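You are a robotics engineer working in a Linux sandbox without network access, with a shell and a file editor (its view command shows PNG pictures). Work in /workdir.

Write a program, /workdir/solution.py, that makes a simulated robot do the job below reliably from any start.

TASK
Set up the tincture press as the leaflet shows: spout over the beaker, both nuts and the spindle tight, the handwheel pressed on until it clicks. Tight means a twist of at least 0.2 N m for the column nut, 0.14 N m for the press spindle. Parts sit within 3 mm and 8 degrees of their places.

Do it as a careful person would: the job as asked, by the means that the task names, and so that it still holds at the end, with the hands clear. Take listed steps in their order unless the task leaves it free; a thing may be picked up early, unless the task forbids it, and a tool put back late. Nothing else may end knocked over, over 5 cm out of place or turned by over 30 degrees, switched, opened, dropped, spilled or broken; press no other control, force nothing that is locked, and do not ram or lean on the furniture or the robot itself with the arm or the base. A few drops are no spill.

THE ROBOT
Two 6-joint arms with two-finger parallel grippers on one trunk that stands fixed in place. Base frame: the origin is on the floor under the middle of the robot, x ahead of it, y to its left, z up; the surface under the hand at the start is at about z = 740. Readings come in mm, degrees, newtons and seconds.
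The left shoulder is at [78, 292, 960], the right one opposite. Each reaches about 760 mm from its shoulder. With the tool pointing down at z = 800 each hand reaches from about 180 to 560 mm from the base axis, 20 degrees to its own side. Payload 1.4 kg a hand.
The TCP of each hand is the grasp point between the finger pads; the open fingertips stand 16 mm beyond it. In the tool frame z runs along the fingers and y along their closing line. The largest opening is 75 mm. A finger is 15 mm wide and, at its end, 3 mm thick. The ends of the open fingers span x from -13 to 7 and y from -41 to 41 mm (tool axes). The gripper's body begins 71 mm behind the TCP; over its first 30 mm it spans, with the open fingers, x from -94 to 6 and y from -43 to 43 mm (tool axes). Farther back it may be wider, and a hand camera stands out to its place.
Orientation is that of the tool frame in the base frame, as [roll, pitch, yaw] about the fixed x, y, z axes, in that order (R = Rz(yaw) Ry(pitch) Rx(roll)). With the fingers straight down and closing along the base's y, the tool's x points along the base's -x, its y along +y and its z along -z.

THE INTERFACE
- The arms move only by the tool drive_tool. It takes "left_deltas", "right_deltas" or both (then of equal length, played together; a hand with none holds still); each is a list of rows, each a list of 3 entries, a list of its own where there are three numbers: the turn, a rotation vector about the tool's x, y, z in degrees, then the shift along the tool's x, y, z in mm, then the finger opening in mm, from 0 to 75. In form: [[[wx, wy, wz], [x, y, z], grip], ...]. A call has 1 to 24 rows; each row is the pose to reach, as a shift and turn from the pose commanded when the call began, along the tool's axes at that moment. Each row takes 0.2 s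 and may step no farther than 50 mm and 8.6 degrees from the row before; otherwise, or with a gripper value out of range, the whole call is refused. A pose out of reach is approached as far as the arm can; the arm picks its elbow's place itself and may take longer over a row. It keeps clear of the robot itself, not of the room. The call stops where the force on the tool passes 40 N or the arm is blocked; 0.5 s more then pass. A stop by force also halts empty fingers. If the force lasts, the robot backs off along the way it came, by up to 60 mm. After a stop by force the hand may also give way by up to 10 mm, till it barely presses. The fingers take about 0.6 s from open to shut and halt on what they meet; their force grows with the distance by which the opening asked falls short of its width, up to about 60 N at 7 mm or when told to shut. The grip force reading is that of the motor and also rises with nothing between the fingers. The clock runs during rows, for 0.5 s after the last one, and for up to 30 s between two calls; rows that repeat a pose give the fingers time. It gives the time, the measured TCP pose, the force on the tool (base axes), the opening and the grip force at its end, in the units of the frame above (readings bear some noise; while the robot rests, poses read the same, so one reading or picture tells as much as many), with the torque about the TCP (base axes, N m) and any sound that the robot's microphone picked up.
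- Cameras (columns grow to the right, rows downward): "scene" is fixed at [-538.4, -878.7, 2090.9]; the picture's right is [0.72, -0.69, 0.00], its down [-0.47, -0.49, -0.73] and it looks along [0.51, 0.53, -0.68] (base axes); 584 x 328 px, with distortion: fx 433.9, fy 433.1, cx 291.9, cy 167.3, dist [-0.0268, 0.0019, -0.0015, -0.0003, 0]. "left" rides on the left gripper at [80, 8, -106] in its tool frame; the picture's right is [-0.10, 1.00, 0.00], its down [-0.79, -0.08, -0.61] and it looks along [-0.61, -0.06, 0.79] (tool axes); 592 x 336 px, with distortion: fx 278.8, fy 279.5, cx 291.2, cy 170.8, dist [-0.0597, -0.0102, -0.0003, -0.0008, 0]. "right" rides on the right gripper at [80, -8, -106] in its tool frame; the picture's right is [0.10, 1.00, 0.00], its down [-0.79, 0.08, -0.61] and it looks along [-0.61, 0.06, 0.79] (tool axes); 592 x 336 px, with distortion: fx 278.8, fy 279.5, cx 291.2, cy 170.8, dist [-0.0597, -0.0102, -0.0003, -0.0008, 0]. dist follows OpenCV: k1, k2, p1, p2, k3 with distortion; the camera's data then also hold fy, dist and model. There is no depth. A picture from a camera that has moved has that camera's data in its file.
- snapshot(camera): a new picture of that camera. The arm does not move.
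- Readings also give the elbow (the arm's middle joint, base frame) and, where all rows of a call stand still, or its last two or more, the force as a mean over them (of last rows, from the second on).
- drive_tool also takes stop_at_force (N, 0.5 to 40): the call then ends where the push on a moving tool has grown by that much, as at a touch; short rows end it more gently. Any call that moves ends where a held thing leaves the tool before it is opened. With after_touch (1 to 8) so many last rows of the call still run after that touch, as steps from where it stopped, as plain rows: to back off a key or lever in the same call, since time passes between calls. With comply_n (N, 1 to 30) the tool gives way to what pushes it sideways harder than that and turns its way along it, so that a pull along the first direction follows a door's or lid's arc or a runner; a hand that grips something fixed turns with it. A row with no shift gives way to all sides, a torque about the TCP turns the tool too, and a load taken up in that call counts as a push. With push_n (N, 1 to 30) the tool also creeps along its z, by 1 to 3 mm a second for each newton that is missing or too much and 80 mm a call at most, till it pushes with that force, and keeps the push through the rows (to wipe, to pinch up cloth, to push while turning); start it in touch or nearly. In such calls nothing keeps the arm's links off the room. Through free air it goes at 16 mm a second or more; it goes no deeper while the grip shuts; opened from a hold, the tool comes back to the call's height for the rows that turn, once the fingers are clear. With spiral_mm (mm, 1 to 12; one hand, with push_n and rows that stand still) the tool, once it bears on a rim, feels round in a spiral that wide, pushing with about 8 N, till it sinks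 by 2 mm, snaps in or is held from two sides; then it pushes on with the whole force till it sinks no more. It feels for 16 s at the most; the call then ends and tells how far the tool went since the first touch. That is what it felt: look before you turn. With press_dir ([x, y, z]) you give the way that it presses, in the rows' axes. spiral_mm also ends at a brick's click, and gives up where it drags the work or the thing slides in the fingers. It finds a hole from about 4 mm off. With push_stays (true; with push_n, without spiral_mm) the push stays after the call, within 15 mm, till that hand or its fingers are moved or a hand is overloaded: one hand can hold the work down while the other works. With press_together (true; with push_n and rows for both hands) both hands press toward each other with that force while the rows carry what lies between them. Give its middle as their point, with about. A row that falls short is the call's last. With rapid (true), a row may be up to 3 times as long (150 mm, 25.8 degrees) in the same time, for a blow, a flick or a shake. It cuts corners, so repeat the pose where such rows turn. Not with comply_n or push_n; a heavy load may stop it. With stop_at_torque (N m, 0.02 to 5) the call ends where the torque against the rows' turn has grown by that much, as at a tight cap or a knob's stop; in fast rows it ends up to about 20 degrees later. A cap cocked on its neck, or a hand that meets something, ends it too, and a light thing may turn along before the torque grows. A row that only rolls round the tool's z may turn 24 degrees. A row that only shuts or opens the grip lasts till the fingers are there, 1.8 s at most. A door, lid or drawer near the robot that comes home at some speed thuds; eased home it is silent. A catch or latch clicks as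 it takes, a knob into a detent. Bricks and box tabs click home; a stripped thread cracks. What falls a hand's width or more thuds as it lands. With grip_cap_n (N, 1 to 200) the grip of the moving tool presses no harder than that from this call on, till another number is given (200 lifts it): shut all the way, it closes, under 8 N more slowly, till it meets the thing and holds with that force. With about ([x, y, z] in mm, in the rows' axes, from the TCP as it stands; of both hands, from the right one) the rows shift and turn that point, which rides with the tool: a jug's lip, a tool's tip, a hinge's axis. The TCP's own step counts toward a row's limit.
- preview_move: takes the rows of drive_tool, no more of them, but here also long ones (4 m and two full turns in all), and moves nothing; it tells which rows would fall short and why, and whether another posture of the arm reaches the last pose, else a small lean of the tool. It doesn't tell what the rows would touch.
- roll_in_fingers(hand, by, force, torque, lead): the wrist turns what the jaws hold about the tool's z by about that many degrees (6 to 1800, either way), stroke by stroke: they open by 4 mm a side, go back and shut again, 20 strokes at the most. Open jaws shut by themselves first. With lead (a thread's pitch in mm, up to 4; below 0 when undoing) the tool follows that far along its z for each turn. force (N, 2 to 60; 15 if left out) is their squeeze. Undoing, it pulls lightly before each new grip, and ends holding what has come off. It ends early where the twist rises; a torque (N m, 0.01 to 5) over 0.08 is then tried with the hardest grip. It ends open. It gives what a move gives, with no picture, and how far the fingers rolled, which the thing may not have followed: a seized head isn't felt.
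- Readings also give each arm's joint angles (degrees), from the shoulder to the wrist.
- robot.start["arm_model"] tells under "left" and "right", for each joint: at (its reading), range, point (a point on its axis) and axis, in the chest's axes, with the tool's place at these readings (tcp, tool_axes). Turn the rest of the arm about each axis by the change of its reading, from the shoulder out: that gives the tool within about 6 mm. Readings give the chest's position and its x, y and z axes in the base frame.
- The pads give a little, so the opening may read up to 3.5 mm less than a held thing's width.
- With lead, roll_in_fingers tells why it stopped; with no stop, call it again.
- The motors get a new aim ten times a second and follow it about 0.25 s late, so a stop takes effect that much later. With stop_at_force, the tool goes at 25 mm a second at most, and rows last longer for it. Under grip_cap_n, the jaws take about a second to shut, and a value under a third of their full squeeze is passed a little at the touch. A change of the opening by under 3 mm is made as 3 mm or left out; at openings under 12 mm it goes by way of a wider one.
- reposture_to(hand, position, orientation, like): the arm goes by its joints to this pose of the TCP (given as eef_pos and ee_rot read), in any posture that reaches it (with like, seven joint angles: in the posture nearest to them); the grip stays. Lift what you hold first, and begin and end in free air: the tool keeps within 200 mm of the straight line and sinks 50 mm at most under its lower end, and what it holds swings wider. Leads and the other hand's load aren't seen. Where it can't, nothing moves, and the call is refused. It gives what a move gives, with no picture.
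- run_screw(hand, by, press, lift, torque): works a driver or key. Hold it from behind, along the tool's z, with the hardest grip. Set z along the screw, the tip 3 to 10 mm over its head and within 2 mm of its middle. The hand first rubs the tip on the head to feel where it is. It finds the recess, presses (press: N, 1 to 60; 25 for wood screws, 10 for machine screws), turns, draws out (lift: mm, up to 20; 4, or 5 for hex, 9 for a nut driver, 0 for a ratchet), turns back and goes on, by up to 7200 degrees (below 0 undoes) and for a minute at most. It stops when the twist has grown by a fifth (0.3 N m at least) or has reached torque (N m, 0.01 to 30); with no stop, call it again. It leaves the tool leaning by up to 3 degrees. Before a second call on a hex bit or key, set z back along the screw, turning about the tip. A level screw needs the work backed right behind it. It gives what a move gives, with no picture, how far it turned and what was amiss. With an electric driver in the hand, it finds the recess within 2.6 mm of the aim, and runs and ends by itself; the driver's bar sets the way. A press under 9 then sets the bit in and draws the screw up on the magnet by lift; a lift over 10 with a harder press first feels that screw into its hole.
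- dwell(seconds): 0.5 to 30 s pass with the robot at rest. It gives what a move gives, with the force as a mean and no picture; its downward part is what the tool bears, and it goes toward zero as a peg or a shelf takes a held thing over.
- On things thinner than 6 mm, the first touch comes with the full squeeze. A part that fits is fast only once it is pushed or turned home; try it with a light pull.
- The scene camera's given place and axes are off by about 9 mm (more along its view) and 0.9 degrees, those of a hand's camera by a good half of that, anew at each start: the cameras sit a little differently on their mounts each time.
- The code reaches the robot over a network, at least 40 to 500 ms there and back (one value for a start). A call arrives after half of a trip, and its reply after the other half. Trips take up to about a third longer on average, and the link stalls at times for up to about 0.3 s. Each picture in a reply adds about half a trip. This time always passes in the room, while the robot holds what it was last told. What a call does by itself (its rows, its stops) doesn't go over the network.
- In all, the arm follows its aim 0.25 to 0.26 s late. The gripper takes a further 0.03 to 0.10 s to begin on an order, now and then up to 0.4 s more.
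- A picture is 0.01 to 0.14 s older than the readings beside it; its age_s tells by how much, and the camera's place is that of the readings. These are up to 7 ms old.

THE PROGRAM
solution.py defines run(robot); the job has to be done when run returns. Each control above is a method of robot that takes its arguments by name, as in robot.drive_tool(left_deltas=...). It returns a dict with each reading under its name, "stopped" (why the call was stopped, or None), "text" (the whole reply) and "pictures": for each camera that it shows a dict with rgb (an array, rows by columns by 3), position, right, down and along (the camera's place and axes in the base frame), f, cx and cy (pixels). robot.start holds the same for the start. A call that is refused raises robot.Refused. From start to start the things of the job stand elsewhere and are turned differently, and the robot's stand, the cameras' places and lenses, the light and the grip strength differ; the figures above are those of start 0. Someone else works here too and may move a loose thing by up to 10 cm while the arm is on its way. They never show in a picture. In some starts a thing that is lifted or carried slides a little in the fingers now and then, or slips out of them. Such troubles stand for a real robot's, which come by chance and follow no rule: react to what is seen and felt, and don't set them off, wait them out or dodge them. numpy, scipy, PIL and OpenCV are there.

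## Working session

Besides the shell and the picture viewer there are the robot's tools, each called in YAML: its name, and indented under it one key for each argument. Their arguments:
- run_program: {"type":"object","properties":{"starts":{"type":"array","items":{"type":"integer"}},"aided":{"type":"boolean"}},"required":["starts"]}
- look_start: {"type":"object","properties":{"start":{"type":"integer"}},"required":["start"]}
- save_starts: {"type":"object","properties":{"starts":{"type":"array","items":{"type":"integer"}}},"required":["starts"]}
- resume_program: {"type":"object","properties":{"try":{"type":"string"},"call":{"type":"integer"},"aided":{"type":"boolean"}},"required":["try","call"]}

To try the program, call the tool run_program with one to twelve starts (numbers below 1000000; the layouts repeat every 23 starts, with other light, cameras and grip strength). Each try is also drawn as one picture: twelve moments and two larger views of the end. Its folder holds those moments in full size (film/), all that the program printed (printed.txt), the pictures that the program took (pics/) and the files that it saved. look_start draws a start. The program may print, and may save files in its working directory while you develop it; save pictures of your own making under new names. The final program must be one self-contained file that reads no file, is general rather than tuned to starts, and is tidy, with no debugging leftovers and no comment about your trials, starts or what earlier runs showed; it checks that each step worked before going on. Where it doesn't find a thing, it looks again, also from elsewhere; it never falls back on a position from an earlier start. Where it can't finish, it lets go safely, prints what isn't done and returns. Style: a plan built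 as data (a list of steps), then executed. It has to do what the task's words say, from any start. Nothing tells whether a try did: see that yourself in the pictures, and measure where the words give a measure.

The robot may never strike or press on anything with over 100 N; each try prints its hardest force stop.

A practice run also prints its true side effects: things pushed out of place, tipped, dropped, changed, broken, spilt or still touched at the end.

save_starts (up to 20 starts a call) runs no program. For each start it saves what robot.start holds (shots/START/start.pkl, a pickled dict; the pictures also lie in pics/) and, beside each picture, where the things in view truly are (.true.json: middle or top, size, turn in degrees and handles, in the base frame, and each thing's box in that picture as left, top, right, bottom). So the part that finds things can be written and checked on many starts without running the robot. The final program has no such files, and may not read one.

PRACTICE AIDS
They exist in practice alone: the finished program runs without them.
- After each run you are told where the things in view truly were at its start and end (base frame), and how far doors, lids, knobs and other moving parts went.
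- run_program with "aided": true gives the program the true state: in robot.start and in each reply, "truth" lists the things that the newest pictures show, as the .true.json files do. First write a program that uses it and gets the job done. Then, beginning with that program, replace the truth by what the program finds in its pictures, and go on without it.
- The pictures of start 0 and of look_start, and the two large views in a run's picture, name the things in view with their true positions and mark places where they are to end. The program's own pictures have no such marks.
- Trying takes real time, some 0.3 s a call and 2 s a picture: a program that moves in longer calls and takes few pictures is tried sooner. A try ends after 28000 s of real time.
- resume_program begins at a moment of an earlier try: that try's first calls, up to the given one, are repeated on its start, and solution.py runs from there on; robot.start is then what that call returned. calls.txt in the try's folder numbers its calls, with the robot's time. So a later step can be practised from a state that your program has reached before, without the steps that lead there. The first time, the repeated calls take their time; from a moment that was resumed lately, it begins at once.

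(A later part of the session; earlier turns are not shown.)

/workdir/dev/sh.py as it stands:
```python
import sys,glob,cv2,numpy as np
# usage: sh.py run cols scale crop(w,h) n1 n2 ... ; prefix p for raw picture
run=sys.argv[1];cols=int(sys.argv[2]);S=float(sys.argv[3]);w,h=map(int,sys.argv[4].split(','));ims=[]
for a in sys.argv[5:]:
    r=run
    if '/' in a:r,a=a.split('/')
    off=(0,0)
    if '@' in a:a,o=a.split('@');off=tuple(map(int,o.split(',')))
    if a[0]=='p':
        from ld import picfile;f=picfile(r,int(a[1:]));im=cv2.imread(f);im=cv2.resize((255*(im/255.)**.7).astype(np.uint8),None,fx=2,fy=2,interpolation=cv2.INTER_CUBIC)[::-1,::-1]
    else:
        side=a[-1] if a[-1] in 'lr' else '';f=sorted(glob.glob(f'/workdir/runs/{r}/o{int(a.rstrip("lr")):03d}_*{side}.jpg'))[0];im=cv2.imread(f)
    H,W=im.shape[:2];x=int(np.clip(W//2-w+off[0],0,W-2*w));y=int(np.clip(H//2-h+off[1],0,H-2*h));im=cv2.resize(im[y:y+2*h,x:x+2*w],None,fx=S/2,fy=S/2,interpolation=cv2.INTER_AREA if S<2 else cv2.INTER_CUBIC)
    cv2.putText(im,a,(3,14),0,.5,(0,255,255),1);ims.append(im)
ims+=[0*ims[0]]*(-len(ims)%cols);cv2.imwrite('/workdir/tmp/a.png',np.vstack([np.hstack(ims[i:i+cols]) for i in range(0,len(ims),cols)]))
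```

```bash
cd /workdir && for s in 7; do echo == $s; grep -v '^  File\|^    ' runs/013_start$s/notes.txt | sed -n '33,400p' | grep -v '^see' | cut -c1-200 | head -44; done;  echo == 13; grep -v '^  File\|^    ' runs/013_start13/notes.txt | sed -n '33,400p' | cut -c1-180 | awk 'NR<22 || /^  #/' ; python dev/sh.py 013_start7 3 1.4 380,300 26 37 39 013_start21/25 013_start21/35 013_start21/45 013_start13/25 013_start13/35 013_start13/45
```

```text
== 7
  in hand [ 7.9  0.6 19.6] 150.06767907472573
  sweep 255.0 255.0
  rel [-0.8 -4.  20.2] [-0.7 -0.  -0.2]
  rel [-0.4 -1.2 13.6] [-0.8 -0.5  0.2]
  rel [-1.1 -0.5 11.3] [-0.7 -0.1  0.1]
  rel [-0.9 -0.5 11.3] [-0.6 -0.   0.1]
  rel [-0.7 -0.8 11.6] [-0.5  0.   0.1]
  down # 68 t 146.1 r at [ 465.4 -395.9  967.3]  defl [ 0.   0.6  0.5 -0.6 -0.   0.1] W [-0.41, 0.53, -3.13, -0.02, -0.4, -0.15] open 26.0 59.9
  rel [-0.2 -0.3 11.4] [ 0.2 -0.4  0.1] [([491.0, -582.0, 747.0], 86.0, 0), ([466.0, -393.0, 952.0], -62.0, 1)]
  press3 # 70 t 150.8 r at [ 465.8 -395.4  967.5]  defl [-0.1  0.9  0.8  0.6  0.7 -0.1] W [-1.3, 0.38, -4.2, -0.05, -0.41, -0.12] open 26.0 60.2
  rel [-0.6  0.1  1.3] [-0.1 -0.1  0.1] [([491.0, -582.0, 747.0], 86.0, 0), ([466.0, -393.0, 952.0], -62.0, 1)]
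  stroke 0 lag -0.2 W [ 3.3 -2.7 -1.6  0.6  0.9  0.4] rel [ 0.1  0.  11.8] [ 2.4 -4.3  0. ] [([491.0, -582.0, 747.0], 86.0, 0), ([466.0, -394.0, 951.0], -62.0, 11)]
  stroke 1 lag -0.1 W [ 3.6 -2.2 -1.3  0.4  1.1  0.5] rel [ 0.5  0.3 11.5] [-1.1 -1.   0. ] [([491.0, -582.0, 747.0], 86.0, 0), ([468.0, -392.0, 950.0], -67.0, 0)]
  stroke 2 lag -0.0 W [-10.    4.8  -7.8  -0.9  -3.   -1.1] rel [ 0.7  0.5 12.8] [-0.7  1.7 -0. ] [([491.0, -582.0, 747.0], 86.0, 0), ([468.0, -392.0, 950.0], -66.0, 0)]
  stroke 3 lag -0.2 W [-2.7  1.2 -2.1 -0.3 -0.7 -0.2] rel [ 0.7  0.5 12.1] [ 0.2  1.8 -0. ] [([491.0, -582.0, 747.0], 86.0, 0), ([468.0, -392.0, 950.0], -66.0, 0)]
  stroke 4 lag -0.1 W [-8.6  4.4 -6.8 -0.9 -2.5 -0.9] rel [ 0.4  0.5 11.9] [-0.8 -1.3 -0. ] [([491.0, -582.0, 747.0], 86.0, 0), ([468.0, -391.0, 950.0], -66.0, 0)]
  stroke 5 lag -0.0 W [-9.9  4.9 -7.4 -1.  -2.9 -1.1] rel [ 0.5  0.2 11.4] [0.2 1.7 0. ] [([491.0, -582.0, 747.0], 86.0, 0), ([468.0, -391.0, 950.0], -65.0, 0)]
  stroke 6 lag -0.1 W [ 1.2 -0.8  1.9  0.   0.8  0.3] rel [ 0.3  0.5 12.4] [-0.9 -1.3  0. ] [([491.0, -582.0, 747.0], 86.0, 0), ([468.0, -391.0, 950.0], -65.0, 0)]
  stroke 7 lag -0.1 W [-3.1 -0.2 -0.9  0.  -0.5  0. ] rel [ 0.6  0.2 11.4] [ 0.7  1.6 -0. ] [([491.0, -582.0, 747.0], 86.0, 0), ([468.0, -391.0, 950.0], -65.0, 0)]
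  stroke 8 lag 0.1 W [-7.5  3.6 -6.6 -0.7 -2.3 -0.8] rel [ 0.6  0.3 11.5] [ 0.6  1.4 -0. ] [([491.0, -582.0, 747.0], 86.0, 0), ([468.0, -391.0, 950.0], -65.0, 0)]
  stroke 9 lag -0.0 W [-4.5  2.1 -3.1 -0.4 -1.2 -0.4] rel [ 0.1  0.1 11.4] [-1.4 -1.3  0. ] [([491.0, -582.0, 747.0], 86.0, 0), ([468.0, -391.0, 950.0], -64.0, 0)]
  stroke 10 lag -0.0 W [-0.8  0.5 -2.3 -0.1 -0.2 -0.1] rel [ 0.4  0.2 11.4] [ 0.8  1.3 -0. ] [([491.0, -582.0, 747.0], 86.0, 0), ([468.0, -391.0, 950.0], -64.0, 0)]
  stroke 11 lag -0.1 W [ 1.6 -1.1 -1.4  0.2  0.5  0.3] rel [ 0.2  0.1 11.2] [-0.3  0.8 -0. ] [([491.0, -582.0, 747.0], 86.0, 0), ([468.0, -391.0, 950.0], -64.0, 0)]
  stroke 12 lag -0.1 W [-9.   5.  -7.2 -0.8 -2.7 -1.1] rel [ 0.2  0.1 11.2] [ 0.2  1.4 -0. ] [([491.0, -582.0, 747.0], 86.0, 0), ([468.0, -391.0, 950.0], -64.0, 0)]
  stroke 13 lag 0.0 W [-7.5  3.8 -5.6 -0.7 -2.1 -0.8] rel [ 0.4  0.5 10.7] [ 0.9  1.2 -0. ] [([491.0, -582.0, 747.0], 86.0, 0), ([468.0, -390.0, 950.0], -64.0, 0)]
  in hand [65.   2.5 15.2] 93.90972020166055
  sweep 247.5 322.5
  rel [-3.1  5.1 36.4] [1.4 1.8 0.1]
  rel [-1.9  4.2 28.9] [1.3 1.3 0. ]
  rel [-2.3  3.4 30.2] [1.  1.2 0.1]
  rel [-2.2  3.8 29. ] [1.1 1.2 0.1]
  rel [-2.9  4.3 28. ] [1.3 1.3 0.2]
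  down # 192 t 376.2 r at [ 402.2 -441.9  994.7]  defl [-0.2 -0.  -0.2 -1.6 -0.3 -0.1] W [-0.03, -1.87, -1.0, 0.16, -0.63, 0.31] open 24.8 60.3
  rel [-3.2  4.3 21.8] [1.3 1.4 0.1] [([404.0, -439.0, 961.0], -175.0, 2)]
  press3 # 195 t 382.8 r at [ 397.6 -438.5  959.9]  defl [-0.2 -0.4 -0.1 -1.1 -0.2  0.1] W [-2.0, 0.46, 1.49, -0.03, -0.07, -0.11] open 24.8 59.5
  rel [-11.1  11.3 -28.2] [ 4.6  4.7 -0.6] [([398.0, -434.0, 928.0], -175.0, 6)]
  stroke 0 lag 0.4 W [ 7.4  4.2  0.6  1.4  1.3 -2.2] rel [ -0.    0.  -15.2] [-0. -0. -0.] [([422.0, -429.0, 815.0], 104.0, 80)]
  stroke 1 lag -0.0 W [ 8.1  1.5 -5.9 -2.   0.1 -1.3] rel [  0.    0.  -15.2] [-0.  0.  0.] [([422.0, -429.0, 815.0], 104.0, 80)]
  stroke 2 lag -0.4 W [ 7.   4.8  0.9  2.4  1.6 -2.3] rel [  0.    0.  -15.2] [-0. -0. -0.] [([422.0, -429.0, 815.0], 104.0, 80)]
  stroke 3 lag -0.4 W [ 6.2  4.9  1.3  2.4  1.5 -2.2] rel [ -0.    0.  -15.2] [-0.  0. -0.] [([422.0, -429.0, 815.0], 104.0, 80)]
  stroke 4 lag 0.0 W [10.4  3.3 -4.4 -0.3  0.9 -2.3] rel [ -0.    0.  -15.2] [-0.  0. -0.] [([422.0, -429.0, 815.0], 104.0, 80)]
  stroke 5 lag 0.2 W [ 9.7  5.1 -0.5  1.9  1.7 -2.8] rel [ -0.    0.  -15.2] [-0.  0. -0.] [([422.0, -429.0, 815.0], 104.0, 80)]
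  stroke 6 lag 0.1 W [ 7.7  5.5  2.2  3.2  2.  -2.7] rel [ -0.    0.  -15.2] [ 0. -0. -0.] [([422.0, -429.0, 815.0], 104.0, 80)]
  stroke 7 lag 0.1 W [ 9.5  4.2 -2.2  0.6  1.2 -2.4] rel [ -0.    0.  -15.2] [ 0. -0. -0.] [([422.0, -429.0, 815.0], 104.0, 80)]
== 13
  sweep 262.5 270.0
see # 56 nut r base s0.84 err[ 2.1 -0.4  0.7] t0.0/0 bar s0.61 err[ 4.8 -1.4  0.1] t1.5/0 nut s0.83 err[ 6.1 -1.9 -1.7] t0.3/0
  rel [-6.4  4.5 24.8] [-0.1  0.3 -0.3]
see # 58 nut r base s0.88 err[ 2.2 -0.4  0.7] t0.0/0 bar s0.71 err[ 5.  -1.3 -0.1] t1.3/0 nut s0.81 err[ 5.9 -1.2 -1.6] t0.6/0
  rel [-5.6  3.9 24.9] [-0.5  0.2  0.5]
see # 60 nut r base s0.85 err[ 2.2 -0.4  0.7] t0.0/0 bar s0.65 err[ 4.1 -1.2 -0.2] t1.3/0 nut s0.78 err[ 6.6 -1.9 -1.8] t0.7/1
  rel [-5.2  3.4 24.8] [-0.4  0.6  0.4]
see # 62 nut r base s0.84 err[ 2.2 -0.4  0.7] t0.0/0 bar s0.61 err[ 4.2 -1.2 -0.3] t1.3/0 nut s0.82 err[ 6.1 -1.8 -1.8] t0.6/0
  rel [-4.9  2.9 24.7] [-0.6  0.2  0.3]
see # 64 nut r base s0.81 err[ 2.2 -0.4  0.7] t0.0/0 bar s0.61 err[ 4.2 -1.1 -0.3] t1.3/0 nut s0.75 err[ 6.4 -2.2 -1.8] t0.8/0
  rel [-4.3  2.7 24.8] [-0.7  0.3  0.2]
  down # 65 t 123.6 r at [ 333.5 -197.4  981.7]  defl [-0.   2.4  1.8 -2.8 -0.6  0.6] W [3.15, 1.21, -11.96, 0.06, 0.03, -0.01] open 26.5 55.3
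see # 66 nut r base s0.87 err[ 2.2 -0.4  0.7] t0.0/0 bar s0.62 err[ 4.3 -1.2 -0.4] t1.3/0 nut s0.78 err[ 6.  -1.2 -2.2] t1.5/0
  rel [-4.1  2.1 24.4] [-1.5 -0.2  0.4] [([581.0, -210.0, 747.0], 166.0, 0), ([329.0, -199.0, 970.0], 77.0, 0)]
  press3 # 67 t 128.0 r at [ 334.2 -197.3  982.2]  defl [ 0.2  0.9  0.6 -0.3 -0.5  0.3] W [1.03, 1.44, -3.58, -0.16, 0.19, -0.04] open 26.5 55.1
see # 68 nut r base s0.83 err[ 2.2 -0.4  0.7] t0.0/0 bar s0.68 err[ 4.4 -1.1 -0.4] t1.2/0 nut s0.89 err[ 6.3 -1.9 -1.8] t0.8/2
  rel [-3.8  2.1  1.4] [0.3 0.7 0.1] [([581.0, -210.0, 747.0], 166.0, 0), ([329.0, -198.0, 970.0], 77.0, 2)]
see # 73 nut r base s0.79 err[ 2.3 -0.4  0.7] t0.0/0 bar s0.75 err[ 4.3 -1.1 -0.4] t1.2/0 nut s0.87 err[ 7.5 -1.5 -3.1] t0.7/0
  stroke 0 lag 0.3 W [ 6.1  4.5  0.8 -1.1  1.7 -0.3] rel [ 1.1  2.  23.5] [-0.7  0.1 -0. ] [([581.0, -210.0, 747.0], 166.0, 0), ([329.0, -197.0, 970.0], 70.0, 0)]
see # 80 nut r base s0.86 err[ 2.2 -0.4  0.7] t0.0/0 bar s0.71 err[ 4.3 -1.1 -0.4] t1.1/0 nut s0.79 err[ 6.7 -2.1 -2.7] t0.9/0
  stroke 1 lag 0.1 W [ 4.7  3.3 -0.1 -0.9  1.4 -0.3] rel [ 1.7 -1.3 23.9] [-0.8  0.4 -0. ] [([581.0, -210.0, 747.0], 166.0, 0), ([330.0, -193.0, 970.0], 62.0, 0)]
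  # 96 drive_tool heard: thud
  # 113 drive_tool heard: thud | stops so far: 1, the hardest at 40 N | stopped in row 1 (right hand): the force on the tool passed its limit at 40 N (the readings are from after t
```

View /workdir/tmp/a.png

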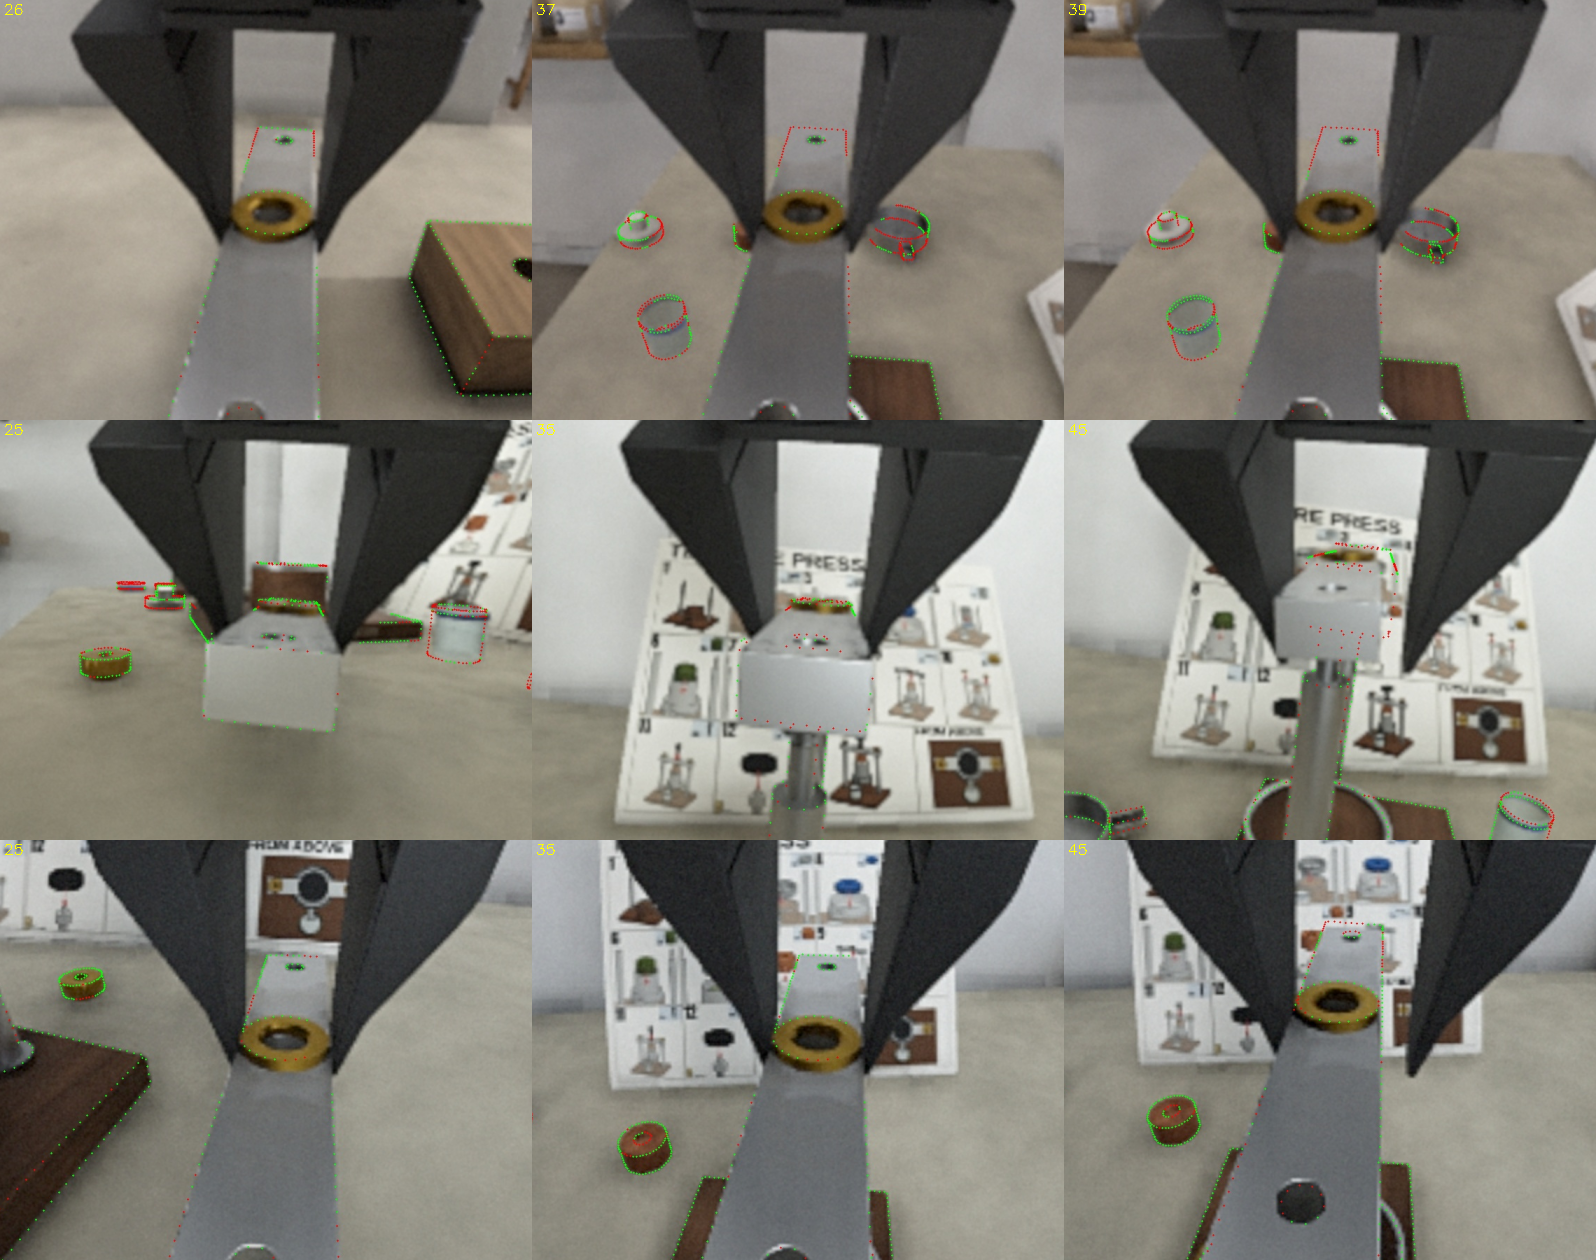

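```bash
cd /workdir; wc -l src/*.py dev/*.py; cat src/a_geometry.py src/b_shapes.py
```

```text
   182 src/a_geometry.py
   200 src/b_shapes.py
   228 src/c_vision.py
   151 src/d_belief.py
   169 src/e_arms.py
   163 src/f_planning.py
   124 src/g_worker.py
    72 dev/ba.py
    15 dev/e1.py
    37 dev/e2.py
    41 dev/e3.py
   107 dev/exp.py
    59 dev/finger.py
    19 dev/kin0.py
    17 dev/ld.py
    72 dev/lib0.py
    27 dev/off.py
    15 dev/sh.py
    21 dev/shapes0.py
    17 dev/sheet.py
    15 dev/truth.py
   124 dev/vis0.py
    37 dev/x1.py
    25 dev/x2.py
    12 dev/x3.py
    47 dev/x4.py
  1996 total
import functools
import itertools
import math
from dataclasses import dataclass, field

import cv2
import numpy as np
from scipy.linalg import block_diag
from scipy.optimize import linear_sum_assignment
from scipy.spatial.transform import Rotation

# ---------------------------------------------------------------- geometry (mm, degrees)

TABLE = 740.0
UP = np.array([0.0, 0.0, 1.0])
DOWN = np.diag([-1.0, 1.0, -1.0])


def spin(axis, angle):
    """The turn round a coordinate axis. Like most helpers here, it also takes arrays."""
    a, i, j = np.radians(angle), (axis + 1) % 3, (axis + 2) % 3
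    R = np.zeros(a.shape + (3, 3))
    R[..., axis, axis] = 1
    R[..., i, i] = R[..., j, j] = np.cos(a)
    R[..., j, i], R[..., i, j] = np.sin(a), -np.sin(a)
    return R


rot_x, rot_y, rot_z = (functools.partial(spin, axis) for axis in range(3))


def rot(vector):
    return cv2.Rodrigues(np.radians(np.asarray(vector, float)))[0]


def rotvec(R):
    return Rotation.from_matrix(R).as_rotvec(degrees=True)


def pose(R=np.eye(3), p=np.zeros(3)):
    T = np.zeros(np.broadcast_shapes(R.shape[:-2], np.shape(p)[:-1]) + (4, 4))
    T[..., :3, :3], T[..., :3, 3], T[..., 3, 3] = R, p, 1
    return T


def inverse(T):
    return np.linalg.inv(T)


def apply(T, points):
    if np.ndim(points) == 1:
        return T[..., :3, :3] @ points + T[..., :3, 3]
    return points @ np.swapaxes(T[..., :3, :3], -1, -2) + T[..., None, :3, 3]


def shifted(T, by):
    return pose(T[..., :3, :3], T[..., :3, 3] + by)


def raised(T, by):
    return shifted(T, np.multiply.outer(by, UP))


def turned(T, angle, about):
    """T after a turn round the vertical through a point."""
    R = rot_z(angle)
    return pose(R, about - R @ about) @ T


def between(A, B, t):
    return pose(A[:3, :3] @ rot(rotvec(A[:3, :3].T @ B[:3, :3]) * t), A[:3, 3] * (1 - t) + B[:3, 3] * t)


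def on_table(x, y, yaw=0.0):
    return pose(rot_z(yaw), [x, y, TABLE])


def hand_pose(p, yaw, pitch):
    """The fingers close level and point `pitch` off straight down, towards `yaw`."""
    return pose(rot_z(yaw) @ rot_y(np.negative(pitch)) @ DOWN, p)


def wrap(angle, period=360.0):
    return (angle + period / 2) % period - period / 2


def bearing(v):
    return np.degrees(np.arctan2(v[..., 1], v[..., 0]))


def heading(angle):
    return rot_z(angle)[..., 0]


def yaw_of(T):
    return bearing(T[..., :3, 0])


def tilt_of(T):
    return np.degrees(np.arccos(np.clip(T[..., 2, 2], -1, 1)))


def norm(v):
    return np.sqrt(np.square(v).sum(-1))


def unit(v):
    return v / (norm(v)[..., None] + 1e-9)


def grid(*axes):
    return np.stack(np.meshgrid(*axes, indexing="ij"), -1).reshape(-1, len(axes))


def span(half, step):
    n = int(half / step + 1e-6)
    return np.arange(-n, n + 1) * step


# ---------------------------------------------------------------- arm kinematics

SIGN = {"left": 1, "right": -1}
LOW = np.array([-148.0, -88, 2, -88, 2, -118])
HIGH = np.array([173.0, 118, 175, 88, 178, 118])
UPPER_ARM, FOREARM, WRIST = 264.0, np.array([245.0, 0, 60]), 74.0
HAND = np.array([44.0, 0, 166.3])


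def shoulder(side):
    return np.array([60.0, 300.0 * SIGN[side], 960.0])


def chain(side, q):
    """A point on each joint's axis, the axes, and the tool's pose."""
    s = SIGN[side]
    A1 = rot_z(-s * q[..., 0])
    A2 = A1 @ rot_y(q[..., 1])
    A3 = A2 @ rot_y(q[..., 2] - 90)
    A4 = A3 @ rot_y(q[..., 3] - 90)
    A5 = A4 @ rot_x(s * (q[..., 4] - 90))
    R = A5 @ rot_z(s * q[..., 5]) @ DOWN
    p2 = shoulder(side) + 20 * A1[..., 0]
    p3 = p2 + UPPER_ARM * A2[..., 2]
    p4 = p3 + A3 @ FOREARM
    p5 = p4 - WRIST * A4[..., 2]
    axes = [-s * A1[..., 2], A1[..., 1], A1[..., 1], A1[..., 1], s * A4[..., 0], s * A5[..., 2]]
    return np.stack([p2 - 20 * A1[..., 0], p2, p3, p4, p5, p5], -2), np.stack(axes, -2), pose(R, p5 + R @ HAND)


def forward(side, q):
    return chain(side, q)[2]


def solve(side, T):
    """The joint angles for a tool pose. Where it is too far away, the elbow comes out stretched."""
    s = SIGN[side]
    w = T[..., :3, 3] - T[..., :3, :3] @ HAND - shoulder(side)
    azimuth = bearing(w)
    M = rot_z(-azimuth) @ T[..., :3, :3] @ DOWN
    lean = np.arctan2(M[..., 0, 2], M[..., 2, 2])
    swing = np.arcsin(np.clip(-M[..., 1, 2], -1, 1))
    roll = np.arctan2(M[..., 1, 0], M[..., 1, 1])
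    r, z = norm(w[..., :2]) - 20 + WRIST * np.sin(lean), w[..., 2] + WRIST * np.cos(lean)
    fore = norm(FOREARM)
    bend = np.arccos(np.clip((r * r + z * z - UPPER_ARM ** 2 - fore ** 2) / (2 * UPPER_ARM * fore), -1, 1))
    q2 = np.degrees(np.arctan2(r, z) - np.arctan2(fore * np.sin(bend), UPPER_ARM + fore * np.cos(bend)))
    q3 = np.degrees(bend + math.atan2(FOREARM[2], FOREARM[0]))
    return np.stack([-s * azimuth, q2, q3, np.degrees(lean) + 180 - q2 - q3,
                     90 + s * np.degrees(swing), s * np.degrees(roll)], -1)


def slack(q):
    """How many degrees the joints are from their limits and the elbow from being stretched."""
    return np.minimum(np.minimum(q - LOW, HIGH - q).min(-1), 0.6 * (q[..., 2] - 24))


def twists(side, q, about):
    """Per degree of each joint: the shift of a point riding on the tool, and the tool's turn."""
    points, axes, _ = chain(side, q)
    return np.vstack([np.radians(np.cross(axes, about - points)).T, axes.T])




# ---------------------------------------------------------------- shapes of the parts

def circle(r, z, at, step):
    n = max(10, int(2 * math.pi * r / step))
    a = (np.arange(n) + 0.5) * 2 * math.pi / n
    return (np.c_[at[0] + r * np.cos(a), at[1] + r * np.sin(a), np.full(n, z)],
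            np.c_[-np.sin(a), np.cos(a), np.zeros(n)])


def segment(a, b, step):
    a, b = np.asarray(a, float), np.asarray(b, float)
    n = max(2, int(norm(b - a) / step))
    return a + (b - a) * ((np.arange(n) + 0.5) / n)[:, None], np.tile((b - a) / norm(b - a), (n, 1))


@dataclass
class Drum:
    """A cylinder along the part's z. `shows` names its plain edges: top, bottom, sides."""
    r: float
    z0: float
    z1: float
    shows: str = "tbs"
    at: tuple = (0.0, 0.0)
    hollow: bool = False
    wire = False

    def edges(self, eye, step):
        found = [circle(self.r, z, self.at, step) for z, key in ((self.z1, "t"), (self.z0, "b")) if key in self.shows]
        if "s" in self.shows:
            away = eye[:2] - self.at
            half = math.degrees(math.acos(min(1.0, self.r / max(norm(away), 1e-6))))
            for angle in (bearing(away) - half, bearing(away) + half):
                foot = np.r_[self.at, 0.0] + self.r * heading(angle)
                found.append(segment(foot + self.z0 * UP, foot + self.z1 * UP, step))
        return found

    def hides(self, points, rays, near):
        o = points[:, :2] - self.at
        a, b = (rays[:, :2] ** 2).sum(1), (o * rays[:, :2]).sum(1)
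        disc = b * b - a * ((o * o).sum(1) - (self.r - 0.3) ** 2)
        root = np.sqrt(np.maximum(disc, 0))
        enter, leave = (-b - root) / a, (-b + root) / a
        za, zb = (self.z0 + 0.3 - points[:, 2]) / rays[:, 2], (self.z1 - 0.3 - points[:, 2]) / rays[:, 2]
        low, high = np.maximum(np.minimum(za, zb), near), np.minimum(np.maximum(za, zb), 1)
        if self.hollow:
            return (disc > 0) & (((enter > low) & (enter < high)) | ((leave > low) & (leave < high)))
        return (disc > 0) & (np.maximum(enter, low) < np.minimum(leave, high))

    def distance(self, points):
        radial = norm(points[:, :2] - self.at) - self.r
        if self.hollow:
            radial = np.abs(radial + 0.7) - 0.7
        axial = np.maximum(self.z0 - points[:, 2], points[:, 2] - self.z1)
        return np.hypot(np.maximum(radial, 0), np.maximum(axial, 0)) + np.minimum(np.maximum(radial, axial), 0)

    def skin(self):
        return [circle(self.r, z, self.at, 8)[0] for z in np.linspace(self.z0, self.z1, 2 + int((self.z1 - self.z0) / 20))]

    def corners(self):
        return grid([self.at[0] - self.r, self.at[0] + self.r], [self.at[1] - self.r, self.at[1] + self.r],
                    [self.z0, self.z1])


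@dataclass
class Box:
    low: tuple
    high: tuple
    shows: bool = True
    wire = False

    def edges(self, eye, step):
        pairs = itertools.combinations(self.corners(), 2) if self.shows else ()
        return [segment(a, b, step) for a, b in pairs if np.count_nonzero(a != b) == 1]

    def hides(self, points, rays, near):
        a, b = (np.add(self.low, 0.3) - points) / rays, (np.subtract(self.high, 0.3) - points) / rays
        return np.maximum(np.minimum(a, b).max(1), near) < np.minimum(np.maximum(a, b).min(1), 1)

    def distance(self, points):
        out = np.maximum(self.low - points, points - self.high)
        return norm(np.maximum(out, 0)) + np.minimum(out.max(1), 0)

    def skin(self):
        return [self.corners()] + [points for points, _ in Box(self.low, self.high).edges(None, 10)]

    def corners(self):
        return grid(*zip(self.low, self.high))


@dataclass
class Ring:
    """A circle drawn on a part: the edge of a hole, or the middle of a thin wire."""
    r: float
    z: float
    at: tuple = (0.0, 0.0)
    wire: bool = False

    def edges(self, eye, step):
        return [circle(self.r, self.z, self.at, step)]


class Shape:
    def __init__(self, *pieces, step=3.0):
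        self.pieces, self.step = pieces, step
        self.solids = [p for p in pieces if not isinstance(p, Ring)]
        corners = np.vstack([p.corners() for p in self.solids])
        self.low, self.high = corners.min(0), corners.max(0)
        self.middle = (self.low + self.high) / 2
        self.radius = norm(self.high - self.low) / 2
        self.height = self.high[2]
        self.skin = np.vstack([points for solid in self.solids for points in solid.skin()])

    def outline(self, eye):
        """Points on the edges as seen from `eye`, their directions, and which are wires."""
        found = [(p, d, np.full(len(p), piece.wire)) for piece in self.pieces for p, d in piece.edges(eye, self.step)]
        return tuple(np.concatenate(column) for column in zip(*found))

    def hides(self, eye, points):
        rays = eye - points
        rays[np.abs(rays) < 1e-6] = 1e-6
        near = 1 / norm(rays)
        return np.any([solid.hides(points, rays, near) for solid in self.solids], axis=0)

    def distance(self, points):
        return np.min([solid.distance(points) for solid in self.solids], axis=0)


PEDESTAL = (0.0, 22.0)
BEAKER_RING = (0.0, -45.5)
COLUMNS = ((72.0, 22.0), (-72.0, 22.0))
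BOARD_TOP, PEDESTAL_TOP, COLUMN_TOP, STUD_TOP = 18.0, 64.0, 178.5, 205.0

SHAPES = {
    "base": Shape(Box((-100, -78, 0), (100, 78, BOARD_TOP)), Drum(42, BOARD_TOP, PEDESTAL_TOP, "bs", PEDESTAL),
                  Ring(40.5, 65.6, PEDESTAL, True), Ring(23.1, 19.9, BEAKER_RING, True),
                  *[piece for at in COLUMNS for piece in (
                      Drum(12.4, BOARD_TOP, 23.7, "t", at), Drum(7.7, 26, COLUMN_TOP, "ts", at),
                      Drum(3.9, COLUMN_TOP, STUD_TOP, "ts", at))], step=4.0),
    "beaker": Shape(Drum(20, 0, 40, hollow=True), Ring(20, 36, wire=True)),
    "pan": Shape(Drum(38, 0, 22, "bs", hollow=True), Ring(37.4, 22, wire=True), Box((-6, -61.6, 10), (6, -38, 18))),
    "plate": Shape(Drum(26.3, 0, 10, "tb"), Ring(4, 10)),
    "basket": Shape(Drum(29, 0, 70, "bs", hollow=True), Ring(28.4, 70, wire=True)),
    "herb": Shape(Drum(23.7, 1, 47)),
    "piston": Shape(Drum(26.5, 0, 12), Drum(10.8, 12, 29.5, "ts")),
    "block": Shape(Drum(22, 0, 24), Ring(7.8, 24)),
    "bar": Shape(Box((-88, -15, 0), (88, 15, 17.8)), Drum(13.5, 17.8, 22, "t"),
                 Ring(4.2, 17.8, (72, 0)), Ring(4.2, 17.8, (-72, 0))),
    "nut": Shape(Drum(14, 4, 14), Drum(9, 0, 4, ""), Ring(3.8, 14), step=2.0),
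    "spindle": Shape(Drum(6.5, 0, 58, "bs"), Drum(13, 58, 73), Drum(4, 73, 85, "ts"), step=2.0),
    "wheel": Shape(Drum(29, 6, 18), Drum(12, 0, 6, "")),
    "rest": Shape(Box((-32, -32, 0), (32, 32, 34)), Ring(7, 34)),
}

# Straight edges of the left gripper's fingers with the jaws shut; the right one is its mirror image.
FINGER_EDGES = np.array([
    [-8.36, -0.12, 13.25, -43.27, -1.68, -27.13], [7.11, -2.64, 12.95, 6.61, -7.1, -9.8],
    [7.1, -8.47, -15.53, 6.92, -22.85, -49.58], [3.0, -24.25, -62.44, -10.0, -24.28, -62.4],
    [-7.64, 0.12, 12.42, -36.09, 1.47, -20.13], [7.04, 3.04, 13.08, 6.91, 6.75, -7.13],
    [7.08, 7.59, -12.45, 6.64, 20.31, -41.87], [5.44, 24.47, -50.0, 4.77, 25.06, -63.89]])
FINGER_DARK_SIDE = np.array([1, -1, -1, -1, -1, 1, 1, 1])
FINGER_HULLS = (
    [[7, 0, 16], [-8, 0, 16], [7, 3, 16], [7, 7, -10], [-29, 0, -10], [-29, 4, -10]],
    [[7, 7, -10], [7, 0, -10], [-29, 0, -10], [7, 24, -47], [6, 25, -66], [-60, 0, -47], [-30, 25, -66],
     [-60, 0, -66], [6, 0, -66]])


def gripper_hulls(side, opening):
    """Convex pieces of the gripper, in the tool's frame."""
    half = opening / 2
    hulls = [(np.array(hull, float) + [0, half, 0]) * [1, way, 1] for hull in FINGER_HULLS for way in (1, -1)]
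    hulls.append(grid([-10, 7], [half - 33, half + 20], [-76, -65]) * [1, SIGN[side], 1])
    hulls.append(grid([-60, 6], [-43, 43], [-100, -75]))
    return hulls


@functools.lru_cache(maxsize=None)
def gripper_balls(side, opening):
    """The gripper as balls (x, y, z, radius in the tool's frame), with a margin that grows away from the tips."""
    points = np.vstack([np.linspace(a, b, 2 + int(norm(a - b) / 5)) for hull in gripper_hulls(side, opening)[:4]
                        for a, b in itertools.combinations(hull, 2)])
    cells = np.floor(points / np.where(points[:, 2:] > -12, [6, 3, 6], [13, 9, 13]))
    points = points[np.unique(cells, axis=0, return_index=True)[1]]
    fingers = np.c_[points, np.interp(-points[:, 2], [0, 60], [0, 6])]
    body = np.c_[grid([-70, -44, -18], [-20, 20], [-96]), np.full(6, 32)]
    return np.vstack([fingers, body, [[-44, 0, -135, 50], [-44, 0, -170, 48], [30, 0, -122, 24], [58, 0, -120, 24],
                                      [87, 8 * SIGN[side], -115, 34]]])


def arm_balls(side, q, opening):
    """Middles and radii of balls that cover an arm, for each of the postures."""
    points, _, tool = chain(side, q)
    hand = gripper_balls(side, round(opening))
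    links = [np.linspace(points[..., k, :], points[..., k + 1, :], n, axis=-2) for k, n in ((1, 6), (2, 7), (3, 2))]
    radii = np.r_[0, np.full(5, 60), np.full(7, 52), np.full(2, 48), hand[:, 3]]
    return np.concatenate(links + [apply(tool, hand[:, :3])], -2), radii


PLATFORM = Shape(Box((-80, -450, 850), (162, 450, 895)))
```

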